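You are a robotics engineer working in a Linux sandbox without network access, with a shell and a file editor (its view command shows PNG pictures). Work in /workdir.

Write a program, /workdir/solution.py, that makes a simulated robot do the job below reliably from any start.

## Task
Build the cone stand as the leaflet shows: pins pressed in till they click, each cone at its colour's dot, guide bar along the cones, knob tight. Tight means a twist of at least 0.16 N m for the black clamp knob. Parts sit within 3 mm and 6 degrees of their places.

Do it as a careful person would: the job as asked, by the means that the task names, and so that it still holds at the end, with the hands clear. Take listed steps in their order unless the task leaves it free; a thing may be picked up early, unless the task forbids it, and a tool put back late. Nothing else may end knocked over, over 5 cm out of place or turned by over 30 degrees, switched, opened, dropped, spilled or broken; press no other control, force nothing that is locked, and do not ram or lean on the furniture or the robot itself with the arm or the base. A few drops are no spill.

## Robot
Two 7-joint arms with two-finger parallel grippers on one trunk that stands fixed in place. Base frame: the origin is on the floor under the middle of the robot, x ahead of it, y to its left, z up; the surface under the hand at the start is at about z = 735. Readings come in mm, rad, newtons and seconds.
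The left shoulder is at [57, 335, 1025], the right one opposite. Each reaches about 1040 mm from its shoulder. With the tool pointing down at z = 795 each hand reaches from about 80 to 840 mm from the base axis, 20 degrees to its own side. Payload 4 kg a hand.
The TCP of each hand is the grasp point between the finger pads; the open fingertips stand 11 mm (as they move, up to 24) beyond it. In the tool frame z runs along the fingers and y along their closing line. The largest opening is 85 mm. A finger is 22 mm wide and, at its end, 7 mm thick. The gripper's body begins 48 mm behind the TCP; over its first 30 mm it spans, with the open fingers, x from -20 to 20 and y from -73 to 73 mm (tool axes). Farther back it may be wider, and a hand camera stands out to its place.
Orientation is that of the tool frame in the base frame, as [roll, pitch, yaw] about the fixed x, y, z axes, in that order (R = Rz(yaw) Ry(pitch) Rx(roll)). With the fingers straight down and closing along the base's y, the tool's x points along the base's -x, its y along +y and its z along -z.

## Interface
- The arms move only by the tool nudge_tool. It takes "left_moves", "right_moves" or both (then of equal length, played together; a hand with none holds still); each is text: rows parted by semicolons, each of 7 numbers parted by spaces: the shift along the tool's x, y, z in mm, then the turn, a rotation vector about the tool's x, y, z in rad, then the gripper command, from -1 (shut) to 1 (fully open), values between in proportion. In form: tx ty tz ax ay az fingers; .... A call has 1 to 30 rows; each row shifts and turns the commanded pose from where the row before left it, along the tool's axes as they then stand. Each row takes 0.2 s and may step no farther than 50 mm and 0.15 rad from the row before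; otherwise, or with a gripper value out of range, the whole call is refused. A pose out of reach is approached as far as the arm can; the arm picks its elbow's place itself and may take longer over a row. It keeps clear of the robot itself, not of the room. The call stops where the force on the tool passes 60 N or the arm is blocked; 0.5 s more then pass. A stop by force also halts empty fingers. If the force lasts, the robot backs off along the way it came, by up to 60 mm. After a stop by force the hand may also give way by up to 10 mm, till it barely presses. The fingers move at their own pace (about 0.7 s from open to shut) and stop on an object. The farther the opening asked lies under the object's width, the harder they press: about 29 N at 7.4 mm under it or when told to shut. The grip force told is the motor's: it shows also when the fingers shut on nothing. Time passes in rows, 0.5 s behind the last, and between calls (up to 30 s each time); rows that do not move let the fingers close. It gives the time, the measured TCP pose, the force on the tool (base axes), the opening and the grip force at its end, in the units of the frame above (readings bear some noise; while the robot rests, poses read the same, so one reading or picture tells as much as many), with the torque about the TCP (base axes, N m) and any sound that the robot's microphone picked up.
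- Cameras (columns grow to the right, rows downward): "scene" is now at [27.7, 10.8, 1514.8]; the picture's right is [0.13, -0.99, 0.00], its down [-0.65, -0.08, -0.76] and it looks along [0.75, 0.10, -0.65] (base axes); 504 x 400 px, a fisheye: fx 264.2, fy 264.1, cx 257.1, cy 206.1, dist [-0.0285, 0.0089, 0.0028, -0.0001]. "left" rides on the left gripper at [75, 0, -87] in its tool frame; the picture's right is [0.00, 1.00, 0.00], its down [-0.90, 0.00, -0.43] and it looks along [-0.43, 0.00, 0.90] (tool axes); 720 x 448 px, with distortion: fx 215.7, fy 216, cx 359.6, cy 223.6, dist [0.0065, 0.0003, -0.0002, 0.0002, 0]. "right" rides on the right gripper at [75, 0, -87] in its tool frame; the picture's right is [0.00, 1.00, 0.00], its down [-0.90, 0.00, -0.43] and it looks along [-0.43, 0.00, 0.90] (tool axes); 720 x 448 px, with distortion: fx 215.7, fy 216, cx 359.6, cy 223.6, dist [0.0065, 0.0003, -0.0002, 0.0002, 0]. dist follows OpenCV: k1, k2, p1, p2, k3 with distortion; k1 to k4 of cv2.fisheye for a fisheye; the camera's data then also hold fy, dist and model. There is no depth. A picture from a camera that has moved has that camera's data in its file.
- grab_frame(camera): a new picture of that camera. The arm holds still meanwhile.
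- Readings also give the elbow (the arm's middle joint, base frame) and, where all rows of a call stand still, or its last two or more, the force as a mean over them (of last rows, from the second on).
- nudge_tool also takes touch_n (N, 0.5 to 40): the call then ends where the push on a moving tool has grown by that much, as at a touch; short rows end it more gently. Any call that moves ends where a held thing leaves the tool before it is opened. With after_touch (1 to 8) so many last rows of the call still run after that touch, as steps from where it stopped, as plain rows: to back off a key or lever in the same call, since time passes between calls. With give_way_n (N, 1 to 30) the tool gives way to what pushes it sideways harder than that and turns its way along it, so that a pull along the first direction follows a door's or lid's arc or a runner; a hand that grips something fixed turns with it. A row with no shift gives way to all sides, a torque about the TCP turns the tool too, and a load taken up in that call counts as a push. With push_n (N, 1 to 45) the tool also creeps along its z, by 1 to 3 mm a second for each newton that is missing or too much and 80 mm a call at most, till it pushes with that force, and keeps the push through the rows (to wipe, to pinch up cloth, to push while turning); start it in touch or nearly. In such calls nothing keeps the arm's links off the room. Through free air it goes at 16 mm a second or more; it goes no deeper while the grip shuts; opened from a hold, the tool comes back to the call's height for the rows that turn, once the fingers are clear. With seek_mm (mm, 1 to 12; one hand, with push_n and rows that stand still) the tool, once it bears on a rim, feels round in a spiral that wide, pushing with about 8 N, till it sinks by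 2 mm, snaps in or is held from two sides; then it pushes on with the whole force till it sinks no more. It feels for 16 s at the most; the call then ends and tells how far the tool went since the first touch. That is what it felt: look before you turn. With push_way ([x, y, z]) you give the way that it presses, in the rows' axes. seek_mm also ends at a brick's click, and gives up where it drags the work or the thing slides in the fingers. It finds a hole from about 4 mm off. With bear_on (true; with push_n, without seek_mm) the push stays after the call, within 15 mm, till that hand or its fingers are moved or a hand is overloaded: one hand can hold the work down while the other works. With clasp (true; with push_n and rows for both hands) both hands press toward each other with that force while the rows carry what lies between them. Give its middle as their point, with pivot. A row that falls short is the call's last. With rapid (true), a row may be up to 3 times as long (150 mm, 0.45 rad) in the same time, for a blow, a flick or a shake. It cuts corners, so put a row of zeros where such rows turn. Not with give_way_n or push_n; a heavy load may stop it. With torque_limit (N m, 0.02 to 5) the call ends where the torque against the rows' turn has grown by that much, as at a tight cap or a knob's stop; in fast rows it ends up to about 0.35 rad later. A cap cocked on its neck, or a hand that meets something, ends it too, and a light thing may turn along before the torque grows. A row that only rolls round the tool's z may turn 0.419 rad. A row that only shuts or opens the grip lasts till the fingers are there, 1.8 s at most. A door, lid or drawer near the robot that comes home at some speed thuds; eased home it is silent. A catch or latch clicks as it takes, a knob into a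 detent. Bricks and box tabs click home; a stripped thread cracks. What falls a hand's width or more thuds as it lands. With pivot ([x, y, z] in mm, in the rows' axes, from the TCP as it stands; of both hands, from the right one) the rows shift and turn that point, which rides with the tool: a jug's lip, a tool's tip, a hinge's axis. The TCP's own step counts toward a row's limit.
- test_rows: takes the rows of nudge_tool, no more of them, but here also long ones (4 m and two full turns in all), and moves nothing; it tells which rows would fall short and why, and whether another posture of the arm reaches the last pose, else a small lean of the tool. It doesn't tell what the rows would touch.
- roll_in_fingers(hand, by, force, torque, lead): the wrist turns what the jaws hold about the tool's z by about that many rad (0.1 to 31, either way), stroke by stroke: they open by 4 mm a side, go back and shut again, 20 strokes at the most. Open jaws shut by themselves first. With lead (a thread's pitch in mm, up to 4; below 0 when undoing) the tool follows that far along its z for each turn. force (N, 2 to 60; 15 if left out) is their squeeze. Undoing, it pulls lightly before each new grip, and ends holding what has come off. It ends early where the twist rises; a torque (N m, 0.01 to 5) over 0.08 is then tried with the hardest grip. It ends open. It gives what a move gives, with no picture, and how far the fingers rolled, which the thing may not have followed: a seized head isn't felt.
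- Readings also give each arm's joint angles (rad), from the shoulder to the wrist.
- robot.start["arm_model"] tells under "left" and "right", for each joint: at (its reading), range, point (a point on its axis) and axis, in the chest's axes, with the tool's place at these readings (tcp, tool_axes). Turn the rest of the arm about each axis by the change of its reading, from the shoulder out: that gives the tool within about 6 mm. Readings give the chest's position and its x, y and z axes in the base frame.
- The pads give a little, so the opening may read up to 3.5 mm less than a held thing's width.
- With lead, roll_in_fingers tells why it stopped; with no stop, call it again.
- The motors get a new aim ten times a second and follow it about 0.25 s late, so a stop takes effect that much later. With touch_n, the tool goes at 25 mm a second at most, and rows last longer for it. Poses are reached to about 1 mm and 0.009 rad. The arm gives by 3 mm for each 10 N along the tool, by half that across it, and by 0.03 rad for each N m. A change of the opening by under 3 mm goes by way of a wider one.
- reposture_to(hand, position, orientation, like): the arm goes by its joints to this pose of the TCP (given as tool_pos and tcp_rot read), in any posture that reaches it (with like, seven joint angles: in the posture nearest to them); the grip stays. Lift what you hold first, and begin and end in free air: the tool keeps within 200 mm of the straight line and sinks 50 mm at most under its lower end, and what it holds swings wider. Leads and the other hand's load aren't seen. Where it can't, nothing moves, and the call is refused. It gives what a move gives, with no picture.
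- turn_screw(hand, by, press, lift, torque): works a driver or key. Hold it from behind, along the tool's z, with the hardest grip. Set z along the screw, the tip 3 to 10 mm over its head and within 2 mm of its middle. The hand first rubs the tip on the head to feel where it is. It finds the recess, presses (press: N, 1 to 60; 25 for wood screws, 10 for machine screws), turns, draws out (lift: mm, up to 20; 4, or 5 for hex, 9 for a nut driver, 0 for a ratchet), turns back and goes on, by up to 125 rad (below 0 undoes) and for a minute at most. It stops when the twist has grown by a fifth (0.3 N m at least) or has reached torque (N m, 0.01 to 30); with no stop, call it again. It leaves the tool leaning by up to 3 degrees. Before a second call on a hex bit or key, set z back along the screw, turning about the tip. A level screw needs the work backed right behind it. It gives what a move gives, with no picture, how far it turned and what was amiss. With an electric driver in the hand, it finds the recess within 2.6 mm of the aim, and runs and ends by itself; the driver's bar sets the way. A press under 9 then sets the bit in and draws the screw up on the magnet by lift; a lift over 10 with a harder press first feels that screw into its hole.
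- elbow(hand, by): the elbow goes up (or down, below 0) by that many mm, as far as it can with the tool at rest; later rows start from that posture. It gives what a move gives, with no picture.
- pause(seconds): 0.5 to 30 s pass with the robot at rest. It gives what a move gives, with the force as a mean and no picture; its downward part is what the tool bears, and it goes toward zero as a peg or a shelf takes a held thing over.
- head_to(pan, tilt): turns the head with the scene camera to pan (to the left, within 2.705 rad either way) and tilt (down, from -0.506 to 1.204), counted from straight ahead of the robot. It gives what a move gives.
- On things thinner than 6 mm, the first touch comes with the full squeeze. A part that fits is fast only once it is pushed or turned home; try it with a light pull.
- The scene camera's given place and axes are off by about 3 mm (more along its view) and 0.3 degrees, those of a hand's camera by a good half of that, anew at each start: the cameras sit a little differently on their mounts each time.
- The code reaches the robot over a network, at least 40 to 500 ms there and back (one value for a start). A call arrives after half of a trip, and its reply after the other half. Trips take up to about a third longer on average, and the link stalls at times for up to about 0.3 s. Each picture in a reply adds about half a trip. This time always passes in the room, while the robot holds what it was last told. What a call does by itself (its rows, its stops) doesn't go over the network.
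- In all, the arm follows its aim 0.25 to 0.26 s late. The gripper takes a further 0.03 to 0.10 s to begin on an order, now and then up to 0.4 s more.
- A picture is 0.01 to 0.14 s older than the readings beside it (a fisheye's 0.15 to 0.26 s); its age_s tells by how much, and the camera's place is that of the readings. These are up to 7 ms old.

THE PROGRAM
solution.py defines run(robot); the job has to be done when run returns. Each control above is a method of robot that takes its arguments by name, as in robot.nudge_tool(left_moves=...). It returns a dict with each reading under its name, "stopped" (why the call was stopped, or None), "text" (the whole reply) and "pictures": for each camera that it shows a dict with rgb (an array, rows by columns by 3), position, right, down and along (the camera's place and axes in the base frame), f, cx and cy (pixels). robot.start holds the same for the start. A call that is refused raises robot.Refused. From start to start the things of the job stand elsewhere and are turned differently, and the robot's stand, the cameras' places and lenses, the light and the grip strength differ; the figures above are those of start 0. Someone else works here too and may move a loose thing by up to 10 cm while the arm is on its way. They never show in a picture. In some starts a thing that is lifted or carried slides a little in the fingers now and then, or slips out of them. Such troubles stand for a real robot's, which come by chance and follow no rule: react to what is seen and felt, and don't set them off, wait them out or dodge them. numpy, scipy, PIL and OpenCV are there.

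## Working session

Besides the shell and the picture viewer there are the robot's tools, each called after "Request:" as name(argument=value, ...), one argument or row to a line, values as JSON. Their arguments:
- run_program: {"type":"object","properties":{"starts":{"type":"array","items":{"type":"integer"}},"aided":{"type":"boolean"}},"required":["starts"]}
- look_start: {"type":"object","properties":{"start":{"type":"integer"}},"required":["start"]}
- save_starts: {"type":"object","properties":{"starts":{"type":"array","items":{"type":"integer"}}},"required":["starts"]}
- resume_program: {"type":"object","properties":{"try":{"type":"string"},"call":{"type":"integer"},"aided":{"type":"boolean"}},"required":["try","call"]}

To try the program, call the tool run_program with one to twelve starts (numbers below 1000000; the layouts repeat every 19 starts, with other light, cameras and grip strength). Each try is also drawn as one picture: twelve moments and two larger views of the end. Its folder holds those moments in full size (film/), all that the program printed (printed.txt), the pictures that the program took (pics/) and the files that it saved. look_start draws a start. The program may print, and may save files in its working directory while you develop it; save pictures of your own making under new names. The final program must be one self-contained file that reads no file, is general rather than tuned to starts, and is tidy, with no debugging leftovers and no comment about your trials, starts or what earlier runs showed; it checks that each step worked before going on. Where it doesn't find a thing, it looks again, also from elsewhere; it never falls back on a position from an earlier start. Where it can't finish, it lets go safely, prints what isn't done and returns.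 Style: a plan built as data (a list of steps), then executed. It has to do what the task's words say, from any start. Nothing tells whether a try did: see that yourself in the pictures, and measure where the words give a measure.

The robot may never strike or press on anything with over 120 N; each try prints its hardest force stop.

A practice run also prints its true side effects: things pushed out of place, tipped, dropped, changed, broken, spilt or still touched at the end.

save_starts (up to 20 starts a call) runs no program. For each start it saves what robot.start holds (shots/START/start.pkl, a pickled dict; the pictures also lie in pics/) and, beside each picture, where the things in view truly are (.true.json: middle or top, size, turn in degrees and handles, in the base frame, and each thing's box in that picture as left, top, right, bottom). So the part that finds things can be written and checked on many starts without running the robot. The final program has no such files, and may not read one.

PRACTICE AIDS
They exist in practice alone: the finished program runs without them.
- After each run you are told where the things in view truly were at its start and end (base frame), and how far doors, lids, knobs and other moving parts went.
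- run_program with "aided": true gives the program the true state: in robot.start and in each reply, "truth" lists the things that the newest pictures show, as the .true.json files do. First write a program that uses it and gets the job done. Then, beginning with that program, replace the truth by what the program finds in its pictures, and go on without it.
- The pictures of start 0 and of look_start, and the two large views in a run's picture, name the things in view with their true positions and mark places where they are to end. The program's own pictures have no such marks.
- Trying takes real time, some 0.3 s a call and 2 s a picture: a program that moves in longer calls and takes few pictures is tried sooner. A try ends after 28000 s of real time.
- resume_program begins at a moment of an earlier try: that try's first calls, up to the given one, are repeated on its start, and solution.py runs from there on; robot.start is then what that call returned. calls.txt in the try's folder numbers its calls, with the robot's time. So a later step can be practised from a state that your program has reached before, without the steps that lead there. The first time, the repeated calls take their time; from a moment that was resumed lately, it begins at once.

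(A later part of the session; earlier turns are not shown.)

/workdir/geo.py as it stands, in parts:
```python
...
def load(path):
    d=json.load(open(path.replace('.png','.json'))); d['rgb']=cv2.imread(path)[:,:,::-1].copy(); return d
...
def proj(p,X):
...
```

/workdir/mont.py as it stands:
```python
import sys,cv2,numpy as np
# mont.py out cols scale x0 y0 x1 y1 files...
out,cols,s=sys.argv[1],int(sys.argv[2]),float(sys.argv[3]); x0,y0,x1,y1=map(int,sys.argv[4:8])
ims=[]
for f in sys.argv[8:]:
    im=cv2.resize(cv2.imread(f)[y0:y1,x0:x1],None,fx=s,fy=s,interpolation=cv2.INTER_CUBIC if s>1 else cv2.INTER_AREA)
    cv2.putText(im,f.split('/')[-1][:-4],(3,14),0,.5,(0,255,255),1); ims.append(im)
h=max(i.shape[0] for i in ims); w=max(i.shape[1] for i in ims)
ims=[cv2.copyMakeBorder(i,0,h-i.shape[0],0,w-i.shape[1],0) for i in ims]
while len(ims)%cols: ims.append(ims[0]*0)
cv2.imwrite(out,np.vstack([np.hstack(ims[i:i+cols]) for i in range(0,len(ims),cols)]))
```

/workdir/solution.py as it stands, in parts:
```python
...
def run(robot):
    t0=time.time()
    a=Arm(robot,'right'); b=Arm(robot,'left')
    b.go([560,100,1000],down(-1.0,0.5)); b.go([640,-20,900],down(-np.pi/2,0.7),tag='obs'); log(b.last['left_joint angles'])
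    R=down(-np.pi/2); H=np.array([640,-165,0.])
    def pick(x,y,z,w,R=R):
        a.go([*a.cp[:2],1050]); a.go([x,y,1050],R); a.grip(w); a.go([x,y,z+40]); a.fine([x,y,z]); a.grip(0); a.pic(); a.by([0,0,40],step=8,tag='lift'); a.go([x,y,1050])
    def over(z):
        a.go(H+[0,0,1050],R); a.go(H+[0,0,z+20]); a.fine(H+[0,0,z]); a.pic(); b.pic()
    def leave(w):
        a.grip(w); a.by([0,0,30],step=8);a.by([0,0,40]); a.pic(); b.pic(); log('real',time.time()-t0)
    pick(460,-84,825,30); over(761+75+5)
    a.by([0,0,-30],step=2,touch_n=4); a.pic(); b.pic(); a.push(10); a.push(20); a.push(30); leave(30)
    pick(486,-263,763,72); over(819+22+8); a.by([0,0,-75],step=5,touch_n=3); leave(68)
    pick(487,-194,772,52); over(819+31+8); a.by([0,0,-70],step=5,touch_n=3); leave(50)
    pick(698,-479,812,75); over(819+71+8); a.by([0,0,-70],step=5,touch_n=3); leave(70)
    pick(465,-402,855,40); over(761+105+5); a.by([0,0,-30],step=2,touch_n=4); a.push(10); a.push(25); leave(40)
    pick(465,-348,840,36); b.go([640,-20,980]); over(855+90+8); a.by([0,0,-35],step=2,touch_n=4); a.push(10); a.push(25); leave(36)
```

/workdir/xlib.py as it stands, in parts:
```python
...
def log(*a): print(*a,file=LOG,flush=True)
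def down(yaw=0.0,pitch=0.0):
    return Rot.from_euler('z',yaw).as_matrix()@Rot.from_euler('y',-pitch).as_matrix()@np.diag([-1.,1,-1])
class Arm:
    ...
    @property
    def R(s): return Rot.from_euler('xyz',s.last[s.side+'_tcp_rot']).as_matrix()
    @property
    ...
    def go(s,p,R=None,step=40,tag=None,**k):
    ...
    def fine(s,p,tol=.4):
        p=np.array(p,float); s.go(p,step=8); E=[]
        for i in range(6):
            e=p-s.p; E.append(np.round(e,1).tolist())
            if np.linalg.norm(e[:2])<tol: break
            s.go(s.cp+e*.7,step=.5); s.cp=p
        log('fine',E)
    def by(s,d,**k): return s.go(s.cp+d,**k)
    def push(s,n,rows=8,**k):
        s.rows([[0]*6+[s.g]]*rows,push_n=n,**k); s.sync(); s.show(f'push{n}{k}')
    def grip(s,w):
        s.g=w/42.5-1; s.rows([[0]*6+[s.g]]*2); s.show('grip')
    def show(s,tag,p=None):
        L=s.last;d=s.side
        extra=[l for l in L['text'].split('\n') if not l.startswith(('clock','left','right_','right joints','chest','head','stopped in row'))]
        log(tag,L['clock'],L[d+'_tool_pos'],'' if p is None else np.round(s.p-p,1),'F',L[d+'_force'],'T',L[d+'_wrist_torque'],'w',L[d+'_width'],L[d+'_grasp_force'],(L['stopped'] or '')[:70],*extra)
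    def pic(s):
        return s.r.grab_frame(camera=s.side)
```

```bash
cd /workdir; D=$(ls -d runs/* | tail -1); ls $D $D/pics | grep -v json | tr '\n' ' '; cat $D/log.txt | cut -c1-260
```

```text
runs/005_start0: calls.txt film film.png log.txt pics printed.txt solution.py  runs/005_start0/pics: 000_left.png 000_right.png 000_scene.png 018_right.png 027_right.png 028_left.png 030_right.png 031_left.png 040_right.png 041_left.png 053_right.png 060_right.png 061_left.png 068_right.png 069_left.png 079_right.png 092_right.png 093_left.png 099_right.png 100_left.png 116_right.png 130_right.png 131_left.png 137_right.png 138_left.png 150_right.png 176_right.png 177_left.png 185_right.png 186_left.png 203_right.png 219_right.png 220_left.png 228_right.png 229_left.png obs 3.8 [588.1, 56.1, 964.0] [-51.9  76.1  64. ] F [-0.2, -0.3, 0.5] T [0.01, -0.04, -0.01] w 85.0 0.1 
[-0.286, 1.525, -2.142, 1.546, 1.564, 1.574, 3.063]
grip 9.7 [459.3, -84.0, 1050.6]  F [-0.1, 0.6, -0.4] T [-0.01, 0.02, 0.0] w 30.4 0.1 
fine [[-0.6, -0.8, 0.1], [0.3, 0.3, -0.2], [0.4, 0.3, -0.1], [-0.7, 0.2, 0.0], [0.2, 0.4, 0.0], [0.2, 0.4, 0.0]]
grip 20.4 [459.8, -84.4, 825.0]  F [-0.4, -0.5, 1.0] T [0.01, 0.03, 0.0] w 11.8 28.4 
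lift 22.4 [460.3, -82.7, 865.0] [0.3 1.3 0. ] F [-0.1, 0.3, -0.5] T [-0.01, 0.01, 0.02] w 11.8 29.5 
go 27.6 [638.0, -165.2, 857.4] [-2.  -0.2 -3.6] F [-0.2, -0.2, -0.8] T [0.01, 0.01, 0.0] w 11.8 28.9 
fine [[0.5, -0.7, 1.7], [0.2, -0.1, -0.8]]
go 32.9 [640.1, -165.9, 831.3] [ 0.1 -0.9 20.3] F [0.2, -0.2, -2.6] T [0.0, 0.0, 0.01] w 11.8 28.5 stopped in row 7 (right hand): the force on the tool changed by as muc
push10{} 35.9 [641.4, -165.5, 829.0]  F [-4.5, -1.6, 10.2] T [-0.09, 0.27, 0.03] w 11.8 28.8 
push20{} 38.2 [641.6, -164.4, 824.2]  F [-6.5, -2.0, 19.2] T [-0.04, 0.37, -0.04] w 12.1 29.1  heard: snap
push30{} 40.5 [640.7, -163.3, 806.4]  F [-9.0, -1.4, 21.9] T [0.02, 0.41, -0.04] w 12.0 28.6 
grip 42.1 [641.1, -163.5, 806.1]  F [0.0, 0.3, 0.2] T [-0.02, 0.0, 0.01] w 29.6 0.1 
go 43.6 [641.2, -164.0, 820.0] [-0.9 -0.9 -9.8] F [-0.1, -1.2, 0.5] T [0.0, 0.02, 0.0] w 29.6 0.1 
go 44.5 [641.8, -162.6, 861.5] [-0.3  0.5 -8.3] F [-0.6, 0.0, 0.5] T [0.03, -0.02, 0.01] w 29.6 0.0 
real 51.39353632926941
go 47.0 [638.9, -166.4, 1039.7] [ -3.2  -3.3 -10.3] F [-0.4, 1.0, 0.2] T [-0.01, -0.02, -0.05] w 29.6 0.0 
go 48.8 [481.8, -266.2, 1039.4] [ -4.2  -3.2 -10.6] F [-0.5, 0.1, 0.7] T [0.0, 0.0, 0.01] w 29.6 0.1 
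grip 50.3 [482.1, -266.0, 1039.2]  F [0.0, 0.2, 0.1] T [-0.02, 0.0, 0.01] w 72.0 0.1 
go 52.4 [485.5, -265.1, 794.7] [-0.5 -2.1 -8.3] F [0.3, 0.1, -0.5] T [0.01, -0.02, 0.02] w 72.6 0.0 
go 54.1 [485.4, -266.3, 756.5] [-0.6 -3.3 -6.5] F [-0.5, -1.2, 4.1] T [-0.01, 0.02, -0.03] w 72.6 0.9 
go 57.0 [484.7, -263.1, 757.6] [-1.7 -2.4 -9.9] F [0.9, 0.5, 0.7] T [-0.02, 0.0, 0.01] w 72.6 0.2 
go 59.3 [485.7, -263.0, 762.6] [-1.2 -0.1 -4.2] F [-0.5, 0.8, -0.1] T [-0.01, 0.0, 0.0] w 72.6 0.0 
fine [[0.6, 3.3, 6.5], [1.3, 0.1, 5.4], [0.3, 0.0, 0.4]]
grip 60.8 [485.8, -263.0, 762.5]  F [0.0, 0.2, -0.8] T [0.04, 0.06, -0.03] w 56.1 28.9 
lift 62.7 [485.3, -262.2, 802.2] [-0.7  0.8 -0.8] F [0.5, 0.4, 0.1] T [-0.02, 0.0, 0.03] w 56.1 28.6 
go 66.5 [638.6, -162.2, 1046.0] [-1.4  2.8 -4. ] F [-0.2, 0.3, -0.5] T [0.04, 0.01, 0.01] w 56.1 29.4 
fine [[0.2, -0.1, 1.0]]
go 73.9 [639.8, -165.6, 782.1] [-0.2 -0.6  8.1] F [0.9, 0.0, 1.3] T [-0.03, 0.02, -0.02] w 56.1 28.5 stopped in row 15 (right hand): the force on the tool changed by as mu
grip 75.2 [639.8, -165.6, 782.1]  F [-0.2, 0.1, 0.3] T [0.0, -0.01, -0.01] w 68.9 0.0 
real 88.7269926071167
grip 84.3 [485.1, -194.6, 1051.2]  F [-0.7, 0.0, 0.3] T [0.01, -0.02, 0.0] w 51.8 0.1 
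go 86.2 [487.6, -197.7, 810.6] [ 0.6 -3.7 -1.4] F [0.1, -0.5, -0.2] T [-0.02, -0.01, -0.03] w 51.8 0.1 
fine [[0.6, 1.2, 0.1], [-0.2, 0.2, 0.4]]
grip 90.4 [487.2, -194.3, 771.6]  F [-0.8, 0.9, -0.6] T [-0.01, -0.03, 0.01] w 34.8 28.4 
lift 92.4 [487.0, -193.0, 810.5] [ 0.   1.  -1.5] F [-0.4, 0.3, -0.8] T [0.01, 0.03, -0.01] w 34.8 29.0 
fine [[0.5, -1.1, 0.9], [0.2, 0.4, -0.6], [0.3, 0.4, 0.8], [-0.6, -0.8, 0.2], [-1.1, 1.3, -0.6], [-0.3, 0.0, 0.6]]
go 108.4 [639.6, -164.2, 808.7] [-0.4  0.8 20.7] F [1.2, -1.1, -0.4] T [-0.03, -0.01, -0.02] w 33.3 29.3 stopped in row 11 (right hand): the force on the tool changed by as mu
grip 109.7 [639.6, -163.0, 810.0]  F [0.4, 0.5, 0.2] T [0.01, -0.03, -0.01] w 50.0 0.1 
real 132.52337980270386
grip 118.5 [695.2, -476.6, 1050.2]  F [0.2, 0.0, 0.1] T [0.04, 0.02, -0.01] w 75.3 0.1 
fine [[1.2, -1.0, -0.3], [0.1, -1.5, -1.4], [0.1, -0.4, -0.6], [-0.4, 0.8, -0.4], [-0.4, 0.6, -0.4], [-0.4, 0.6, -0.4]]
grip 131.1 [698.0, -478.5, 812.4]  F [0.9, -0.7, 0.3] T [-0.01, -0.02, 0.02] w 48.5 28.6 
lift 133.2 [697.1, -478.9, 851.0] [-0.9  0.1 -1. ] F [-0.3, 0.4, -1.5] T [-0.02, 0.04, 0.02] w 48.5 28.8 
fine [[0.7, 0.9, -0.6], [0.7, -0.4, 0.2], [0.6, -0.3, 0.1], [-0.3, -0.4, 0.5], [-0.5, -0.4, -0.2], [0.5, 1.0, 1.2]]
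go 152.7 [641.1, -164.5, 844.5] [ 1.1  0.5 16.5] F [0.3, 0.9, 0.0] T [0.01, 0.04, 0.01] w 48.5 29.4 stopped in row 13 (right hand): the force on the tool changed by as mu
grip 154.2 [641.1, -164.5, 844.5]  F [-0.1, 0.9, 0.0] T [-0.03, 0.0, -0.03] w 70.5 0.2 
real 181.14891839027405
grip 163.2 [465.9, -400.6, 1050.7]  F [-0.6, 0.4, 0.7] T [0.0, 0.0, 0.02] w 39.6 0.1 
fine [[-0.3, -0.3, 0.4], [-0.4, 0.2, -0.1], [-0.9, -0.9, -0.4], [0.0, 0.3, -1.5]]
grip 171.5 [465.0, -402.3, 856.4]  F [0.0, -0.7, -0.3] T [-0.02, 0.02, 0.01] w 17.9 29.2 
lift 173.5 [465.3, -402.1, 897.2] [ 0.3 -0.1  2.2] F [0.2, -0.8, -0.9] T [0.01, 0.01, 0.0] w 17.9 29.1 
go 179.1 [639.6, -164.6, 961.4] [-0.4  0.4 70.4] F [0.8, 0.0, 0.8] T [-0.03, 0.02, 0.0] w 17.9 28.6 stopped in row 4 (right hand): the force on the tool passed its limit  stops so far: 1, the hardest at 60 N
go 182.1 [643.4, -159.8, 929.2] [ 3.4  5.2 58.2] F [-0.7, -0.3, 4.2] T [-0.07, 0.05, 0.0] w 17.9 28.7 stopped in row 12 (right hand): the force on the tool passed its limit stops so far: 2, the hardest at 68 N
go 201.1 [649.3, -154.8, 929.0] [11.7 13.8 40.5] F [-1.6, 0.1, 2.8] T [-0.01, 0.07, 0.0] w 17.9 28.9 stopped in row 22 (right hand): the force on the tool passed its limit stops so far: 3, the hardest at 68 N
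go 220.2 [651.3, -156.0, 925.6] [17.8 16.1 95.2] F [-0.3, -0.4, 0.0] T [-0.03, -0.02, -0.02] w 17.9 28.8 stopped in row 24 (right hand): the force on the tool passed its limit stops so far: 4, the hardest at 68 N
go 238.3 [649.9, -163.4, 893.0] [17.8  7.9 60.2] F [4.3, 0.2, 10.3] T [-0.12, 0.06, 0.04] w 17.9 28.8  stops so far: 4, the hardest at 68 N
go 246.5 [651.5, -162.0, 892.1] [18.4  4.1 36.5] F [8.4, -1.4, 31.4] T [-0.23, 0.16, 0.05] w 17.9 28.6  stops so far: 4, the hardest at 68 N
go 254.7 [649.9, -163.4, 892.1] [17.9  3.7 35.9] F [12.7, 1.0, 50.2] T [-0.22, 0.33, 0.05] w 17.9 28.6  stops so far: 4, the hardest at 68 N
go 258.7 [651.6, -162.8, 893.3] [18.5  3.3 37.1] F [2.0, -0.8, 4.2] T [-0.04, 0.0, 0.01] w 17.9 29.2 stopped in row 17 (right hand): the force on the tool passed its limit stops so far: 5, the hardest at 68 N
fine [[-3.4, -5.2, -58.2], [-9.3, -10.2, -58.0], [-11.3, -9.0, -54.6], [-9.9, -1.6, -22.0], [-11.5, -3.0, -21.1], [-9.9, -1.6, -21.1]]
go 260.7 [652.3, -163.0, 893.0] [12.3  2.  52. ] F [1.5, 0.7, 1.3] T [-0.03, -0.01, 0.0] w 17.9 28.4 stopped in row 4 (right hand): the force on the tool changed by as muc stops so far: 5, the hardest at 68 N
push10{} 262.9 [654.3, -162.5, 892.4]  F [2.7, 0.1, 11.5] T [-0.06, 0.14, 0.04] w 17.9 28.8  stops so far: 5, the hardest at 68 N
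push25{} 265.2 [662.1, -161.7, 889.8]  F [8.2, 0.1, 26.2] T [-0.11, 0.26, 0.05] w 17.9 28.2  stops so far: 5, the hardest at 68 N
grip 267.5 [663.0, -161.9, 893.3]  F [1.6, -0.2, 4.6] T [-0.04, 0.08, 0.02] w 40.4 0.0  stops so far: 5, the hardest at 68 N
go 269.0 [650.9, -162.7, 900.6] [-10.   -1.  -11.3] F [-0.2, -0.4, 0.1] T [0.0, 0.01, 0.04] w 40.4 0.1  stops so far: 5, the hardest at 68 N
go 270.7 [641.6, -163.7, 939.8] [-19.3  -2.  -12.1] F [0.5, -0.7, -1.3] T [0.01, -0.04, 0.0] w 40.4 0.1  stops so far: 5, the hardest at 68 N
real 459.34834933280945
go 272.6 [623.7, -167.2, 1033.5] [-37.2  -5.5 -16.5] F [-0.3, 0.0, -0.7] T [0.03, -0.01, 0.03] w 40.4 0.1  stops so far: 5, the hardest at 68 N
go 275.4 [434.8, -350.8, 999.6] [-30.2  -2.8 -50.4] F [0.0, -0.6, -0.1] T [-0.02, 0.0, -0.01] w 40.4 0.0  stops so far: 5, the hardest at 68 N
grip 276.7 [434.4, -351.2, 999.4]  F [-0.4, -1.0, -0.2] T [0.0, -0.01, 0.01] w 36.2 0.1  stops so far: 5, the hardest at 68 N
go 278.4 [460.6, -342.8, 830.6] [ -4.4   5.2 -49.4] F [-0.6, 0.3, -0.1] T [0.0, -0.03, 0.0] w 36.2 0.1  stops so far: 5, the hardest at 68 N
go 280.1 [473.5, -342.4, 812.4] [  8.5   5.6 -27.6] F [-0.9, -1.2, 45.6] T [-0.12, 0.06, 0.0] w 36.2 0.0  stops so far: 5, the hardest at 68 N
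go 289.9 [460.6, -350.2, 813.4] [  1.6   1.7 -45.9] F [0.4, -0.1, 6.1] T [-0.01, 0.0, 0.03] w 36.2 0.1  stops so far: 5, the hardest at 68 N
go 298.9 [460.9, -351.0, 831.0] [ -7.2  -4.5 -27.6] F [-0.3, 0.3, 0.2] T [0.0, 0.03, 0.01] w 36.2 0.1  stops so far: 5, the hardest at 68 N
go 302.6 [462.4, -349.0, 836.4] [-5.5 -3.1 -9.9] F [-0.4, 0.3, 0.8] T [0.0, -0.01, 0.0] w 36.2 0.1  stops so far: 5, the hardest at 68 N
fine [[-8.5, -5.6, 27.6], [4.4, 2.2, 26.6], [4.1, 3.0, 9.0], [2.6, 1.0, 3.6], [0.0, 0.9, 0.0], [-1.1, 0.6, 0.2]]
grip 308.4 [463.7, -347.7, 840.4]  F [-0.7, -0.9, 0.9] T [-0.03, 0.17, -0.03] w 13.8 28.3  stops so far: 5, the hardest at 68 N
lift 310.4 [458.4, -349.2, 880.0] [-6.6 -1.2  0. ] F [-0.9, 0.1, 0.2] T [-0.01, -0.01, 0.0] w 13.8 28.5  stops so far: 5, the hardest at 68 N
go 312.4 [429.3, -355.6, 1047.8] [-35.7  -7.6  -2.2] F [1.0, -0.4, -0.3] T [0.01, 0.03, 0.02] w 13.8 28.4  stops so far: 5, the hardest at 68 N
go 313.4 [590.8, 55.3, 981.4] [-49.2  75.3   1.4] F [0.3, -0.5, 0.0] T [0.01, 0.0, 0.02] w 85.0 0.0  stops so far: 5, the hardest at 68 N
go 316.2 [603.1, -172.6, 1084.1] [-36.9  -7.6  34.1] F [0.1, 0.0, 0.3] T [0.0, 0.01, 0.01] w 13.8 28.8  stops so far: 5, the hardest at 68 N
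go 317.4 [614.2, -168.5, 1008.2] [-25.8  -3.5  35.2] F [0.2, 0.1, 0.0] T [-0.05, -0.01, 0.04] w 13.8 29.0  stops so far: 5, the hardest at 68 N
go 318.6 [617.9, -170.8, 986.8] [-22.1  -5.8  33.8] F [-0.3, -0.5, -1.2] T [-0.02, -0.01, 0.0] w 13.8 28.4  stops so far: 5, the hardest at 68 N
go 331.6 [638.8, -163.7, 966.2] [-16.7  -2.8  36.9] F [0.0, 0.5, 0.4] T [0.0, 0.02, 0.0] w 13.8 28.6  stops so far: 5, the hardest at 68 N
go 336.9 [640.2, -162.1, 956.8] [-0.6  3.8 13. ] F [0.6, 0.4, 1.4] T [-0.01, -0.04, -0.01] w 13.8 28.7  stops so far: 5, the hardest at 68 N
fine [[22.1, 5.8, -33.8], [1.2, -1.3, -13.2], [-0.2, -2.9, -3.8], [-1.3, 0.8, 0.6], [-0.4, -0.2, -0.2], [-0.5, -0.3, -0.1]]
go 344.3 [641.5, -164.5, 951.2] [ 1.5  0.5 33.2] F [1.0, -0.3, 2.2] T [-0.03, -0.18, 0.01] w 13.8 29.0 stopped in row 5 (right hand): the force on the tool changed by as muc stops so far: 5, the hardest at 68 N
push10{} 346.6 [642.3, -164.2, 940.8]  F [1.1, -0.8, 2.6] T [-0.06, -0.15, 0.0] w 13.8 29.0  stops so far: 5, the hardest at 68 N
push25{} 348.9 [649.4, -163.3, 897.6]  F [3.1, -0.3, 1.1] T [0.02, -0.15, 0.02] w 13.8 28.5  stops so far: 5, the hardest at 68 N
grip 350.2 [648.3, -163.1, 897.7]  F [1.6, -1.4, 2.1] T [-0.02, 0.01, 0.02] w 36.3 0.0  stops so far: 5, the hardest at 68 N
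go 351.7 [645.1, -164.6, 926.8] [-3.8 -1.3 -0.5] F [-0.2, 0.0, 0.5] T [0.0, 0.01, 0.01] w 35.8 0.0  stops so far: 5, the hardest at 68 N
go 352.6 [638.3, -167.3, 964.5] [-10.6  -4.   -2.8] F [0.1, -1.3, -0.9] T [0.01, 0.0, -0.04] w 35.8 0.0  stops so far: 5, the hardest at 68 N
real 560.8462607860565
```

```bash
cd /workdir; P=runs/005_start0/pics; python3 mont.py tmp/a.png 5 1.5 240 110 480 380 $P/{018,027,040,060,068,092,099,130,150,203}_right.png; python3 - <<'E'
from geo import *
P='runs/005_start0/pics/'
ims=[]
for n,z in [('028',761),('041',761),('069',761),('093',761),('100',761),('138',761),('220',841)]:
    p=load(P+n+'_left.png')
    c=np.array([640,-165,0.]); d=c-np.array(p['position']); d[2]=0; d/=np.linalg.norm(d); e=np.array([d[1],-d[0],0])
    U,Z=np.meshgrid(np.arange(-32,32,.25),np.arange(z+135,z-10,-.25))
    X=c+U.reshape(-1,1)*e+Z.reshape(-1,1)*[0,0,1]
    uv=proj(p,X).astype(np.float32); ims.append(cv2.remap(p['rgb'],uv[:,0].reshape(U.shape),uv[:,1].reshape(U.shape),cv2.INTER_CUBIC))
b=np.hstack(ims)[:,:,::-1]; a=cv2.imread('tmp/a.png'); cv2.imwrite('tmp/a.png',np.vstack([a,cv2.resize(b,(a.shape[1],b.shape[0]))]))
E
```

```text
(no output)
```

View /workdir/tmp/a.png

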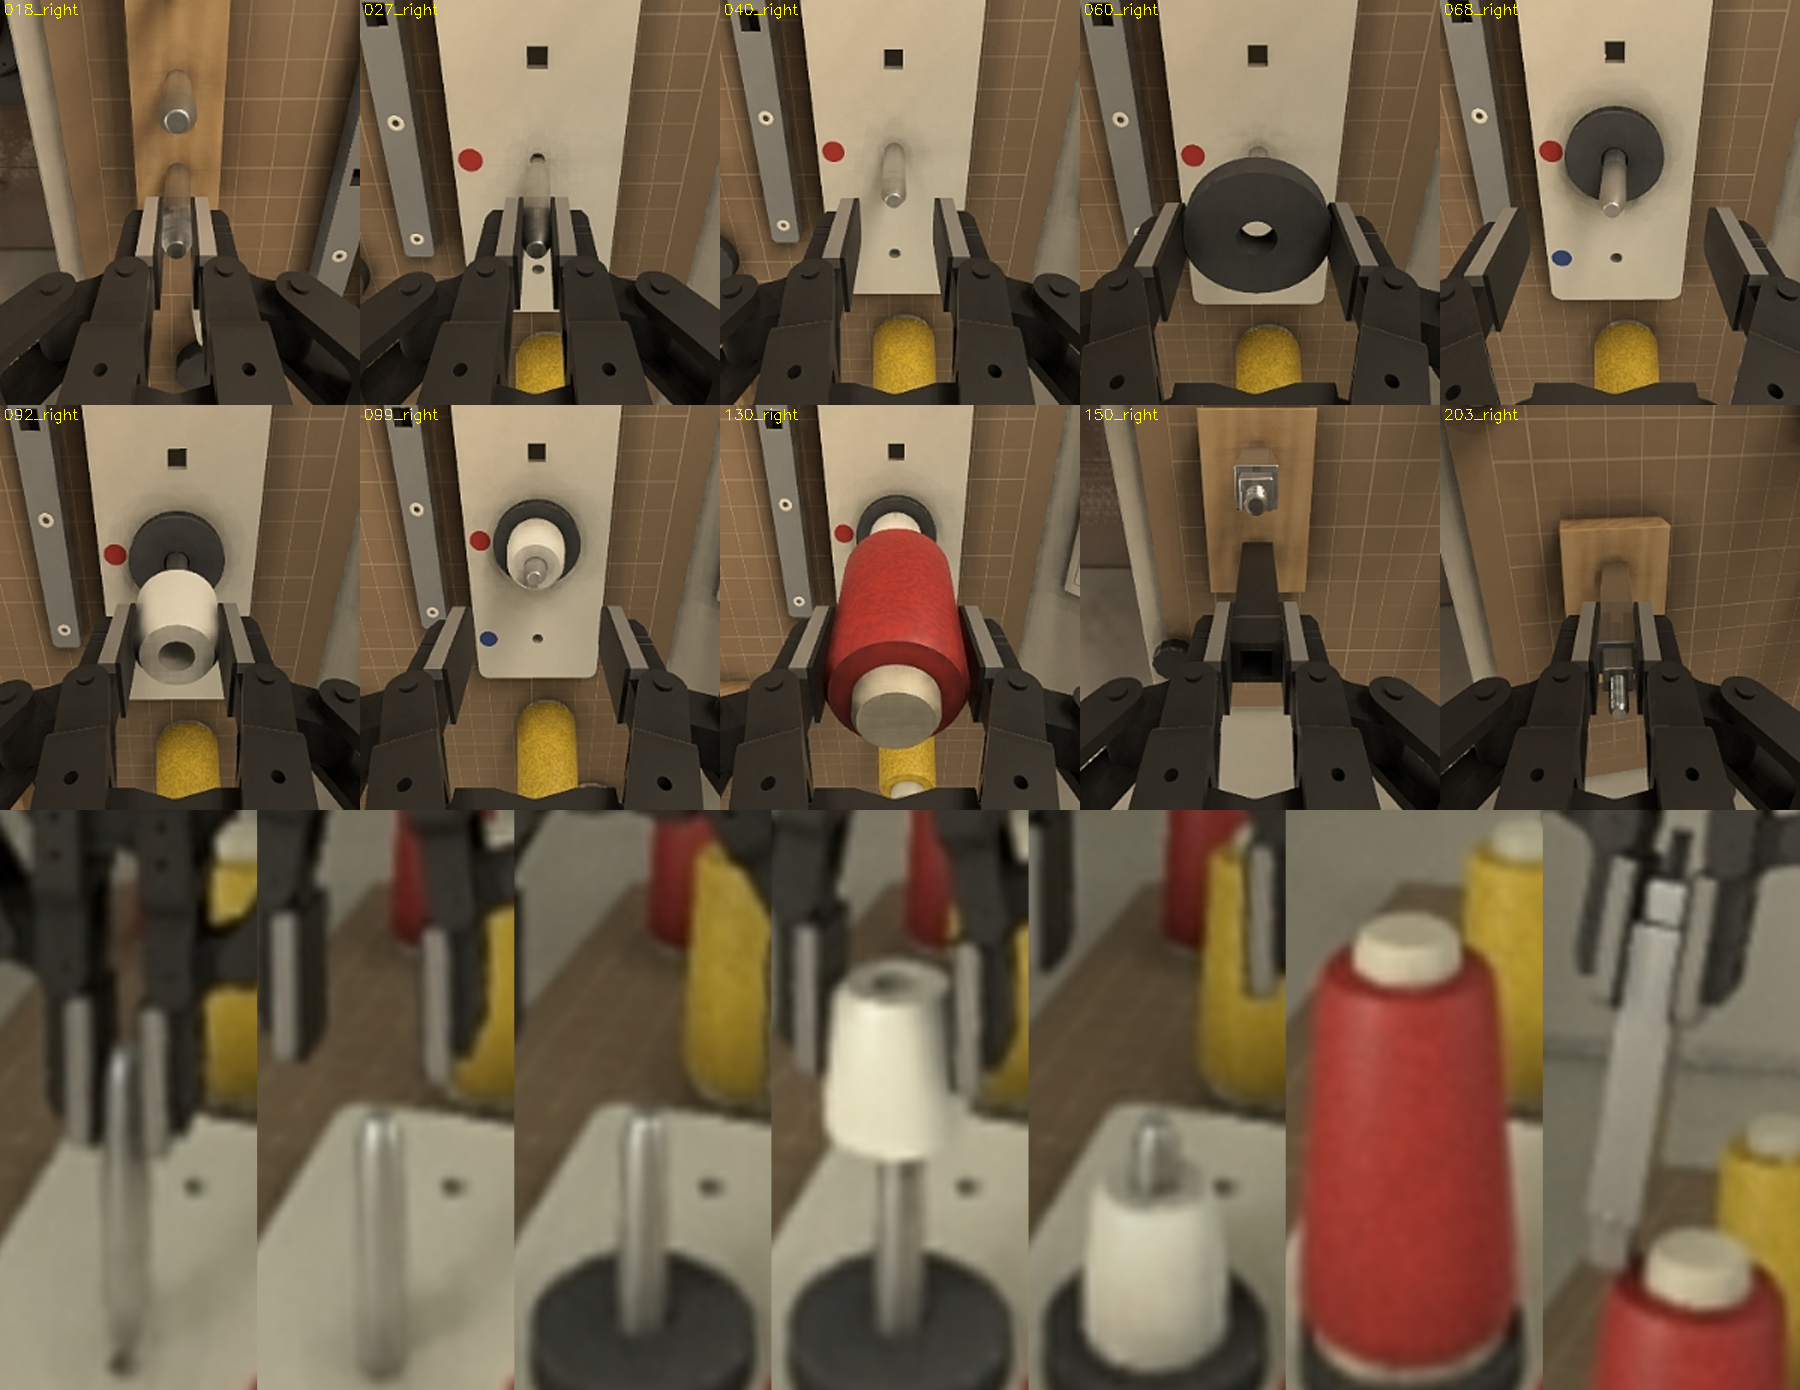

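```bash
cd /workdir; awk '$2>153 && $2<161' runs/005_start0/calls.txt; cat xlib.py > solution.py; cat >> solution.py <<'E'
def run(robot):
    t0=time.time()
    a=Arm(robot,'right'); b=Arm(robot,'left')
    def rep(a,p,R):
        a.last=robot.reposture_to(hand=a.side,position=[float(v) for v in p],orientation=[float(v) for v in Rot.from_matrix(R).as_euler('xyz')],like=a.last[a.side+'_joint angles']); a.cp,a.cR=np.array(p,float),R; a.show('rep',p); log(a.last[a.side+'_joint angles'],a.last[a.side+'_tcp_rot'])
    R=down(-np.pi/2); H=np.array([640,-110,0.])
    rep(b,[500,100,1060],down(np.pi/2,-.5)); b.go([600,20,930],down(np.pi/2+.3,-1.2),tag='obs')
    def pick(x,y,z,w,R=R):
        a.go([*a.cp[:2],1020]); a.g=w/42.5-1; a.go([x,y,1020],R); a.go([x,y,z+40]); a.fine([x,y,z],.7); a.grip(0); a.by([0,0,40],step=8,tag='lift'); a.pic(); a.go([x,y,1020])
    def over(z,off=(0,0)):
        a.go(H+[0,0,1020],R); a.go(H+[0,0,z+20]); a.fine(H+[*off,z],.6); a.pic(); b.pic()
    def leave(w):
        a.grip(w); a.by([0,0,40],step=8); rep(a,a.p+[0,0,10],R); a.pic(); b.pic(); log('real',time.time()-t0)
    pick(465,-402,855,40); over(761+105+5,(2,-1.5)); a.by([0,0,-30],step=2,touch_n=4); a.push(15,seek_mm=5); a.push(20); leave(40)
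    pick(465,-348,835,36); over(858+85+8); a.by([0,0,-35],step=2,touch_n=4); a.push(15,seek_mm=5); a.push(20); leave(36)
    pick(561,-91,767,34,down(-np.pi/2-.017)); over(959+26+6); a.by([0,0,-45],step=2,touch_n=4); a.push(10,seek_mm=4); leave(36)
    pick(402,-489,767,55); over(959+26+6); a.by([0,0,-25],step=2,touch_n=3); a.pic(); b.pic()
E
```

```text
110 154.2 s nudge_tool
111 155.7 s nudge_tool
112 156.6 s nudge_tool
113 156.8 s grab_frame
114 157.0 s grab_frame
115 159.4 s nudge_tool
```

Request:
resume_program(
  try="runs/005_start0",
  call=115,
  aided=true,
)

```text
start 0: the program ran to its end; ended at 334 s after 99 calls; force stops 0; side effects: os nut is still touched; picture: runs/006_start0/film.png
truly, at the start (base frame, mm): cone stand base middle [640.0, -110.0, 751.0], turned -90.0 degrees; grey felt pad middle [480.0, 254.0, 747.0], turned -54.0 degrees; white cone insert middle [487.0, -194.0, 758.0], turned 6.0 degrees; yellow overlock cone middle [648.0, -354.0, 789.0], turned 112.0 degrees; grey felt pad middle [568.0, 384.0, 741.0], turned -3.0 degrees; white cone insert middle [412.0, -247.0, 758.0], turned -132.0 degrees; green overlock cone middle [769.0, 266.0, 787.0], turned 123.0 degrees; grey felt pad middle [486.0, -263.0, 747.0], turned -153.0 degrees; white cone insert middle [584.0, 186.0, 758.0], turned -156.0 degrees; red overlock cone middle [698.0, -479.0, 789.0], turned -37.0 degrees; grey felt pad middle [564.0, -602.0, 741.0], turned 140.0 degrees; white cone insert middle [754.0, 347.0, 755.0], turned 31.0 degrees; blue overlock cone middle [721.0, 134.0, 789.0], turned 80.0 degrees; black lower mast middle [465.0, -402.0, 804.0], turned -90.0 degrees; silver upper mast middle [465.0, -348.0, 806.0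], turned -90.0 degrees; thread guide bar middle [561.0, -91.0, 747.0], turned -91.0 degrees
truly, at the end (base frame, mm): cone stand base middle [640.0, -110.0, 751.0], turned -90.0 degrees; grey felt pad middle [480.0, 254.0, 747.0], turned -54.0 degrees; yellow overlock cone middle [648.0, -354.0, 789.0], turned 112.0 degrees; grey felt pad middle [568.0, 384.0, 741.0], turned -3.0 degrees; white cone insert middle [412.0, -247.0, 758.0], turned -132.0 degrees; grey felt pad middle [640.0, -165.0, 767.0], turned -153.0 degrees; white cone insert middle [584.0, 186.0, 758.0], turned -156.0 degrees; red overlock cone middle [641.0, -165.0, 821.0], turned -38.0 degrees; grey felt pad middle [564.0, -602.0, 741.0], turned 140.0 degrees; blue overlock cone middle [721.0, 134.0, 789.0], turned 80.0 degrees; black lower mast middle [640.0, -110.0, 802.0], turned -90.0 degrees; silver upper mast middle [640.0, -111.0, 899.0], turned -90.0 degrees; thread guide bar middle [557.0, -92.0, 747.0], turned -91.0 degrees; cone pin middle [460.0, 54.0, 786.0], turned -90.0 degrees; cone pin middle [460.0, 8.0, 786.0], turned -90.0 degrees; cone pin middle [460.0, -38.0, 786.0], turned -90.0 degrees
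```

```bash
cd /workdir; D=$(ls -d runs/* | tail -1); ls $D $D/pics | grep -v json | tr '\n' ' '; cat $D/log.txt | cut -c1-400; tail -3 $D/calls.txt
```

```text
runs/006_start0: calls.txt film film.png log.txt pics printed.txt solution.py  runs/006_start0/pics: 154_right.png 161_right.png 162_left.png 170_right.png 171_left.png 184_right.png 190_right.png 191_left.png 200_right.png 201_left.png 209_right.png 220_right.png 221_left.png 228_right.png 229_left.png 239_right.png 247_right.png 248_left.png 251_right.png 252_left.png rep 165.6 [499.9, 100.2, 1059.9] [-0.1  0.2 -0.1] F [0.0, 0.1, 0.1] T [0.0, -0.01, 0.02] w 85.0 0.0 
[-0.351, 0.476, -0.829, 1.48, -0.129, 1.133, 1.227] [3.138, -0.501, -1.565]
obs 167.5 [599.4, 23.6, 932.0] [-0.6  3.6  2. ] F [-0.3, 0.6, -0.8] T [0.0, -0.04, 0.03] w 85.0 0.1 
go 174.8 [467.5, -405.2, 856.6] [ 2.5 -3.2  1.6] F [1.1, -0.6, 0.2] T [0.0, 0.03, 0.02] w 39.4 0.1 
fine [[-2.5, 3.2, -1.6], [-0.2, 0.7, 0.3], [-1.3, 0.4, -0.8], [-0.1, -0.4, 1.4]]
grip 180.8 [465.1, -401.6, 853.7]  F [-0.6, -0.2, -0.3] T [0.03, -0.01, 0.0] w 18.0 28.3 
lift 182.6 [464.6, -401.4, 893.5] [-0.4  0.6 -1.5] F [-0.6, -0.9, -1.0] T [-0.03, -0.03, -0.01] w 18.0 28.5 
fine [[-1.3, 0.2, 0.2], [-0.3, 0.2, -0.1]]
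go 193.7 [640.9, -111.3, 864.8] [-1.1  0.2 23.8] F [0.3, 0.3, 0.3] T [-0.02, -0.05, 0.0] w 18.0 28.6 stopped in row 6 (right hand): the force on the tool changed by as muc
push15{'seek_mm': 5} 199.1 [641.6, -107.5, 851.9]  F [-0.5, -0.6, 0.2] T [-0.04, -0.01, 0.01] w 18.0 28.8 stopped in row 8 (right hand): it sank and bears again, or is held fro the right tool went since the first touch: [1.0, 3.8, -12.7]
push20{} 201.4 [641.9, -107.3, 851.7]  F [-4.8, -3.1, 20.3] T [-0.14, 0.32, 0.02] w 18.0 28.5 
grip 203.3 [642.1, -107.4, 851.7]  F [0.1, -0.1, 0.2] T [0.0, 0.02, -0.04] w 40.3 0.0 
go 205.0 [642.3, -106.0, 878.9] [-0.3  0.8 -6.7] F [-0.1, 0.2, 0.0] T [0.0, -0.01, -0.03] w 40.3 0.0 
rep 206.1 [642.8, -106.3, 888.9] [ 0.5 -0.3  0. ] F [0.9, 0.1, 0.1] T [0.03, 0.0, 0.02] w 40.3 0.1 
[0.023, 1.066, -0.986, 0.967, 0.829, 1.45, 0.784] [-3.14, 0.003, 1.571]
real 85.71496081352234
go 212.1 [465.4, -350.6, 871.9] [ 0.4 -2.6 -3.1] F [0.1, 0.7, 0.6] T [0.0, -0.04, 0.03] w 36.3 0.0 
fine [[0.6, 0.7, 0.2], [-0.8, 0.4, -1.3], [-0.6, -1.3, -0.3], [-0.6, -1.4, -0.4], [0.2, 0.5, 0.7]]
grip 220.3 [464.2, -348.7, 835.2]  F [0.2, -0.4, 0.0] T [0.0, -0.01, -0.02] w 13.8 28.5 
lift 222.0 [464.2, -348.3, 875.3] [-0.8 -0.3  0.3] F [0.4, -0.2, -1.1] T [-0.01, 0.01, 0.0] w 13.8 28.9 
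go 223.8 [460.7, -349.7, 1021.4] [-4.3 -1.7  1.4] F [-0.1, 0.0, -1.4] T [0.0, 0.01, -0.03] w 13.8 28.5 
fine [[1.4, 1.2, 1.9], [-0.1, -0.2, 0.6]]
go 234.4 [639.8, -110.2, 927.5] [-0.2 -0.2 11.5] F [0.3, -0.5, 0.4] T [0.03, 0.0, 0.02] w 13.8 28.9 stopped in row 16 (right hand): the force on the tool changed by as mu
push15{'seek_mm': 5} 251.7 [634.9, -108.3, 927.8]  F [0.7, -1.2, 8.2] T [-0.13, -0.16, 0.0] w 13.8 29.2  the right tool went since the first touch: [-5.1, 1.7, 0.5]
push20{} 254.1 [636.3, -107.1, 927.2]  F [1.5, -1.9, 18.7] T [-0.22, -0.07, 0.0] w 13.8 28.8 
grip 255.8 [636.4, -107.1, 927.3]  F [-0.5, -0.1, -0.7] T [0.01, -0.03, -0.02] w 36.1 0.1 
go 257.5 [633.4, -106.6, 953.0] [-2.7  0.2 -8.6] F [-1.2, 0.1, 0.8] T [0.0, -0.01, 0.02] w 36.1 0.0 
rep 258.5 [633.4, -106.9, 963.4] [ 0.  -0.3  0.4] F [-0.4, -0.2, 0.1] T [-0.02, -0.03, 0.01] w 36.1 0.1 
[0.047, 0.963, -0.96, 0.883, 0.737, 1.566, 0.836] [3.14, -0.004, 1.569]
real 213.53727197647095
fine [[0.0, -0.5, 0.0]]
grip 266.9 [561.2, -90.5, 767.6]  F [-0.5, -1.1, 0.9] T [0.14, -0.02, 0.02] w 19.9 29.0 
lift 268.6 [560.7, -91.0, 807.1] [-0.3  0.   0.1] F [-0.6, 0.3, -0.6] T [0.01, 0.01, -0.01] w 19.9 0.1 
go 269.8 [561.3, -91.0, 808.1] [   0.3    0.  -211.9] F [-0.2, -0.3, -0.4] T [-0.05, -0.02, 0.0] w 0.2 23.5 stopped in row 1 (right hand): the held thing left the tool; the comma
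go 271.7 [638.3, -113.1, 1016.7] [-1.7 -3.1 -3.3] F [-0.5, 1.1, -0.2] T [-0.03, 0.03, 0.02] w 0.2 23.9 
fine [[-0.7, 1.8, 1.4], [-0.4, 0.6, -0.3], [0.6, -0.8, -0.4], [0.6, -0.8, -0.4], [0.5, -0.5, 0.6], [0.0, 0.4, 0.3]]
go 283.0 [640.6, -109.9, 978.9] [ 0.6  0.1 32.9] F [-0.2, 0.8, 0.8] T [0.02, 0.0, 0.0] w 0.2 19.0 stopped in row 9 (right hand): the force on the tool changed by as muc
push10{'seek_mm': 4} 300.3 [640.7, -108.6, 978.6]  F [0.7, -0.9, 10.2] T [-0.01, 0.02, 0.02] w 0.2 19.1  the right tool went since the first touch: [0.2, 1.2, -0.1]
grip 302.2 [640.8, -108.7, 978.2]  F [0.4, -0.6, -0.5] T [0.02, 0.01, 0.0] w 35.9 0.2 
rep 304.9 [641.8, -110.2, 1023.9] [0.2 0.1 0.7] F [0.1, -0.2, -0.1] T [-0.02, -0.03, 0.01] w 35.9 0.1 
[0.131, 0.935, -0.876, 0.649, 0.677, 1.737, 0.953] [-3.138, 0.002, 1.574]
real 325.13145661354065
fine [[-0.4, 1.8, 0.0], [0.8, -0.2, -0.3], [-0.2, -0.3, -0.3]]
grip 317.0 [402.3, -488.7, 767.2]  F [0.2, 0.0, -0.3] T [-0.03, 0.03, -0.02] w 30.2 28.9 
lift 318.7 [401.3, -489.2, 806.3] [-0.7 -0.2 -0.7] F [0.1, 0.7, 0.0] T [0.04, 0.02, 0.01] w 30.2 28.6 
fine [[1.0, -2.1, 0.1], [0.8, -0.1, -0.1], [-1.2, 0.9, -0.3], [0.1, 0.0, 0.5]]
go 333.8 [640.5, -110.1, 975.2] [ 0.5 -0.1  9.2] F [0.2, 0.0, -0.3] T [0.01, -0.02, 0.03] w 30.2 28.7 stopped in row 11 (right hand): the force on the tool changed by as mu
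212 333.8 s nudge_tool
213 334.0 s grab_frame
214 334.3 s grab_frame
```

```bash
cd /workdir; P=runs/006_start0/pics; python3 mont.py tmp/a.png 5 1.5 240 110 480 330 $P/{161,170,190,200,209,220,228,239,247,251}_right.png; python3 - <<'E'
from geo import *
P='runs/006_start0/pics/'
ims=[]
for n,z in [('162',761),('171',761),('191',851),('201',851),('248',861),('252',861)]:
    p=load(P+n+'_left.png')
    c=np.array([640,-110,0.]); d=c-np.array(p['position']); d[2]=0; d/=np.linalg.norm(d); e=np.array([d[1],-d[0],0])
    U,Z=np.meshgrid(np.arange(-30,30,.2),np.arange(z+125,z-5,-.2))
    X=c+U.reshape(-1,1)*e+Z.reshape(-1,1)*[0,0,1]
    uv=proj(p,X).astype(np.float32); im=cv2.remap(p['rgb'],uv[:,0].reshape(U.shape),uv[:,1].reshape(U.shape),cv2.INTER_CUBIC)
    for k in range(0,130,10): cv2.putText(im,'-%d'%(z+125-k),(0,k*5+4),0,.4,(0,255,255))
    ims.append(im)
print(p['position'])
b=np.hstack(ims)[:,:,::-1]; a=cv2.imread('tmp/a.png'); cv2.imwrite('tmp/a.png',np.vstack([a,cv2.resize(b,(a.shape[1],b.shape[0]))]))
E
```

```text
[582.8, 75.2, 1033.3]
```

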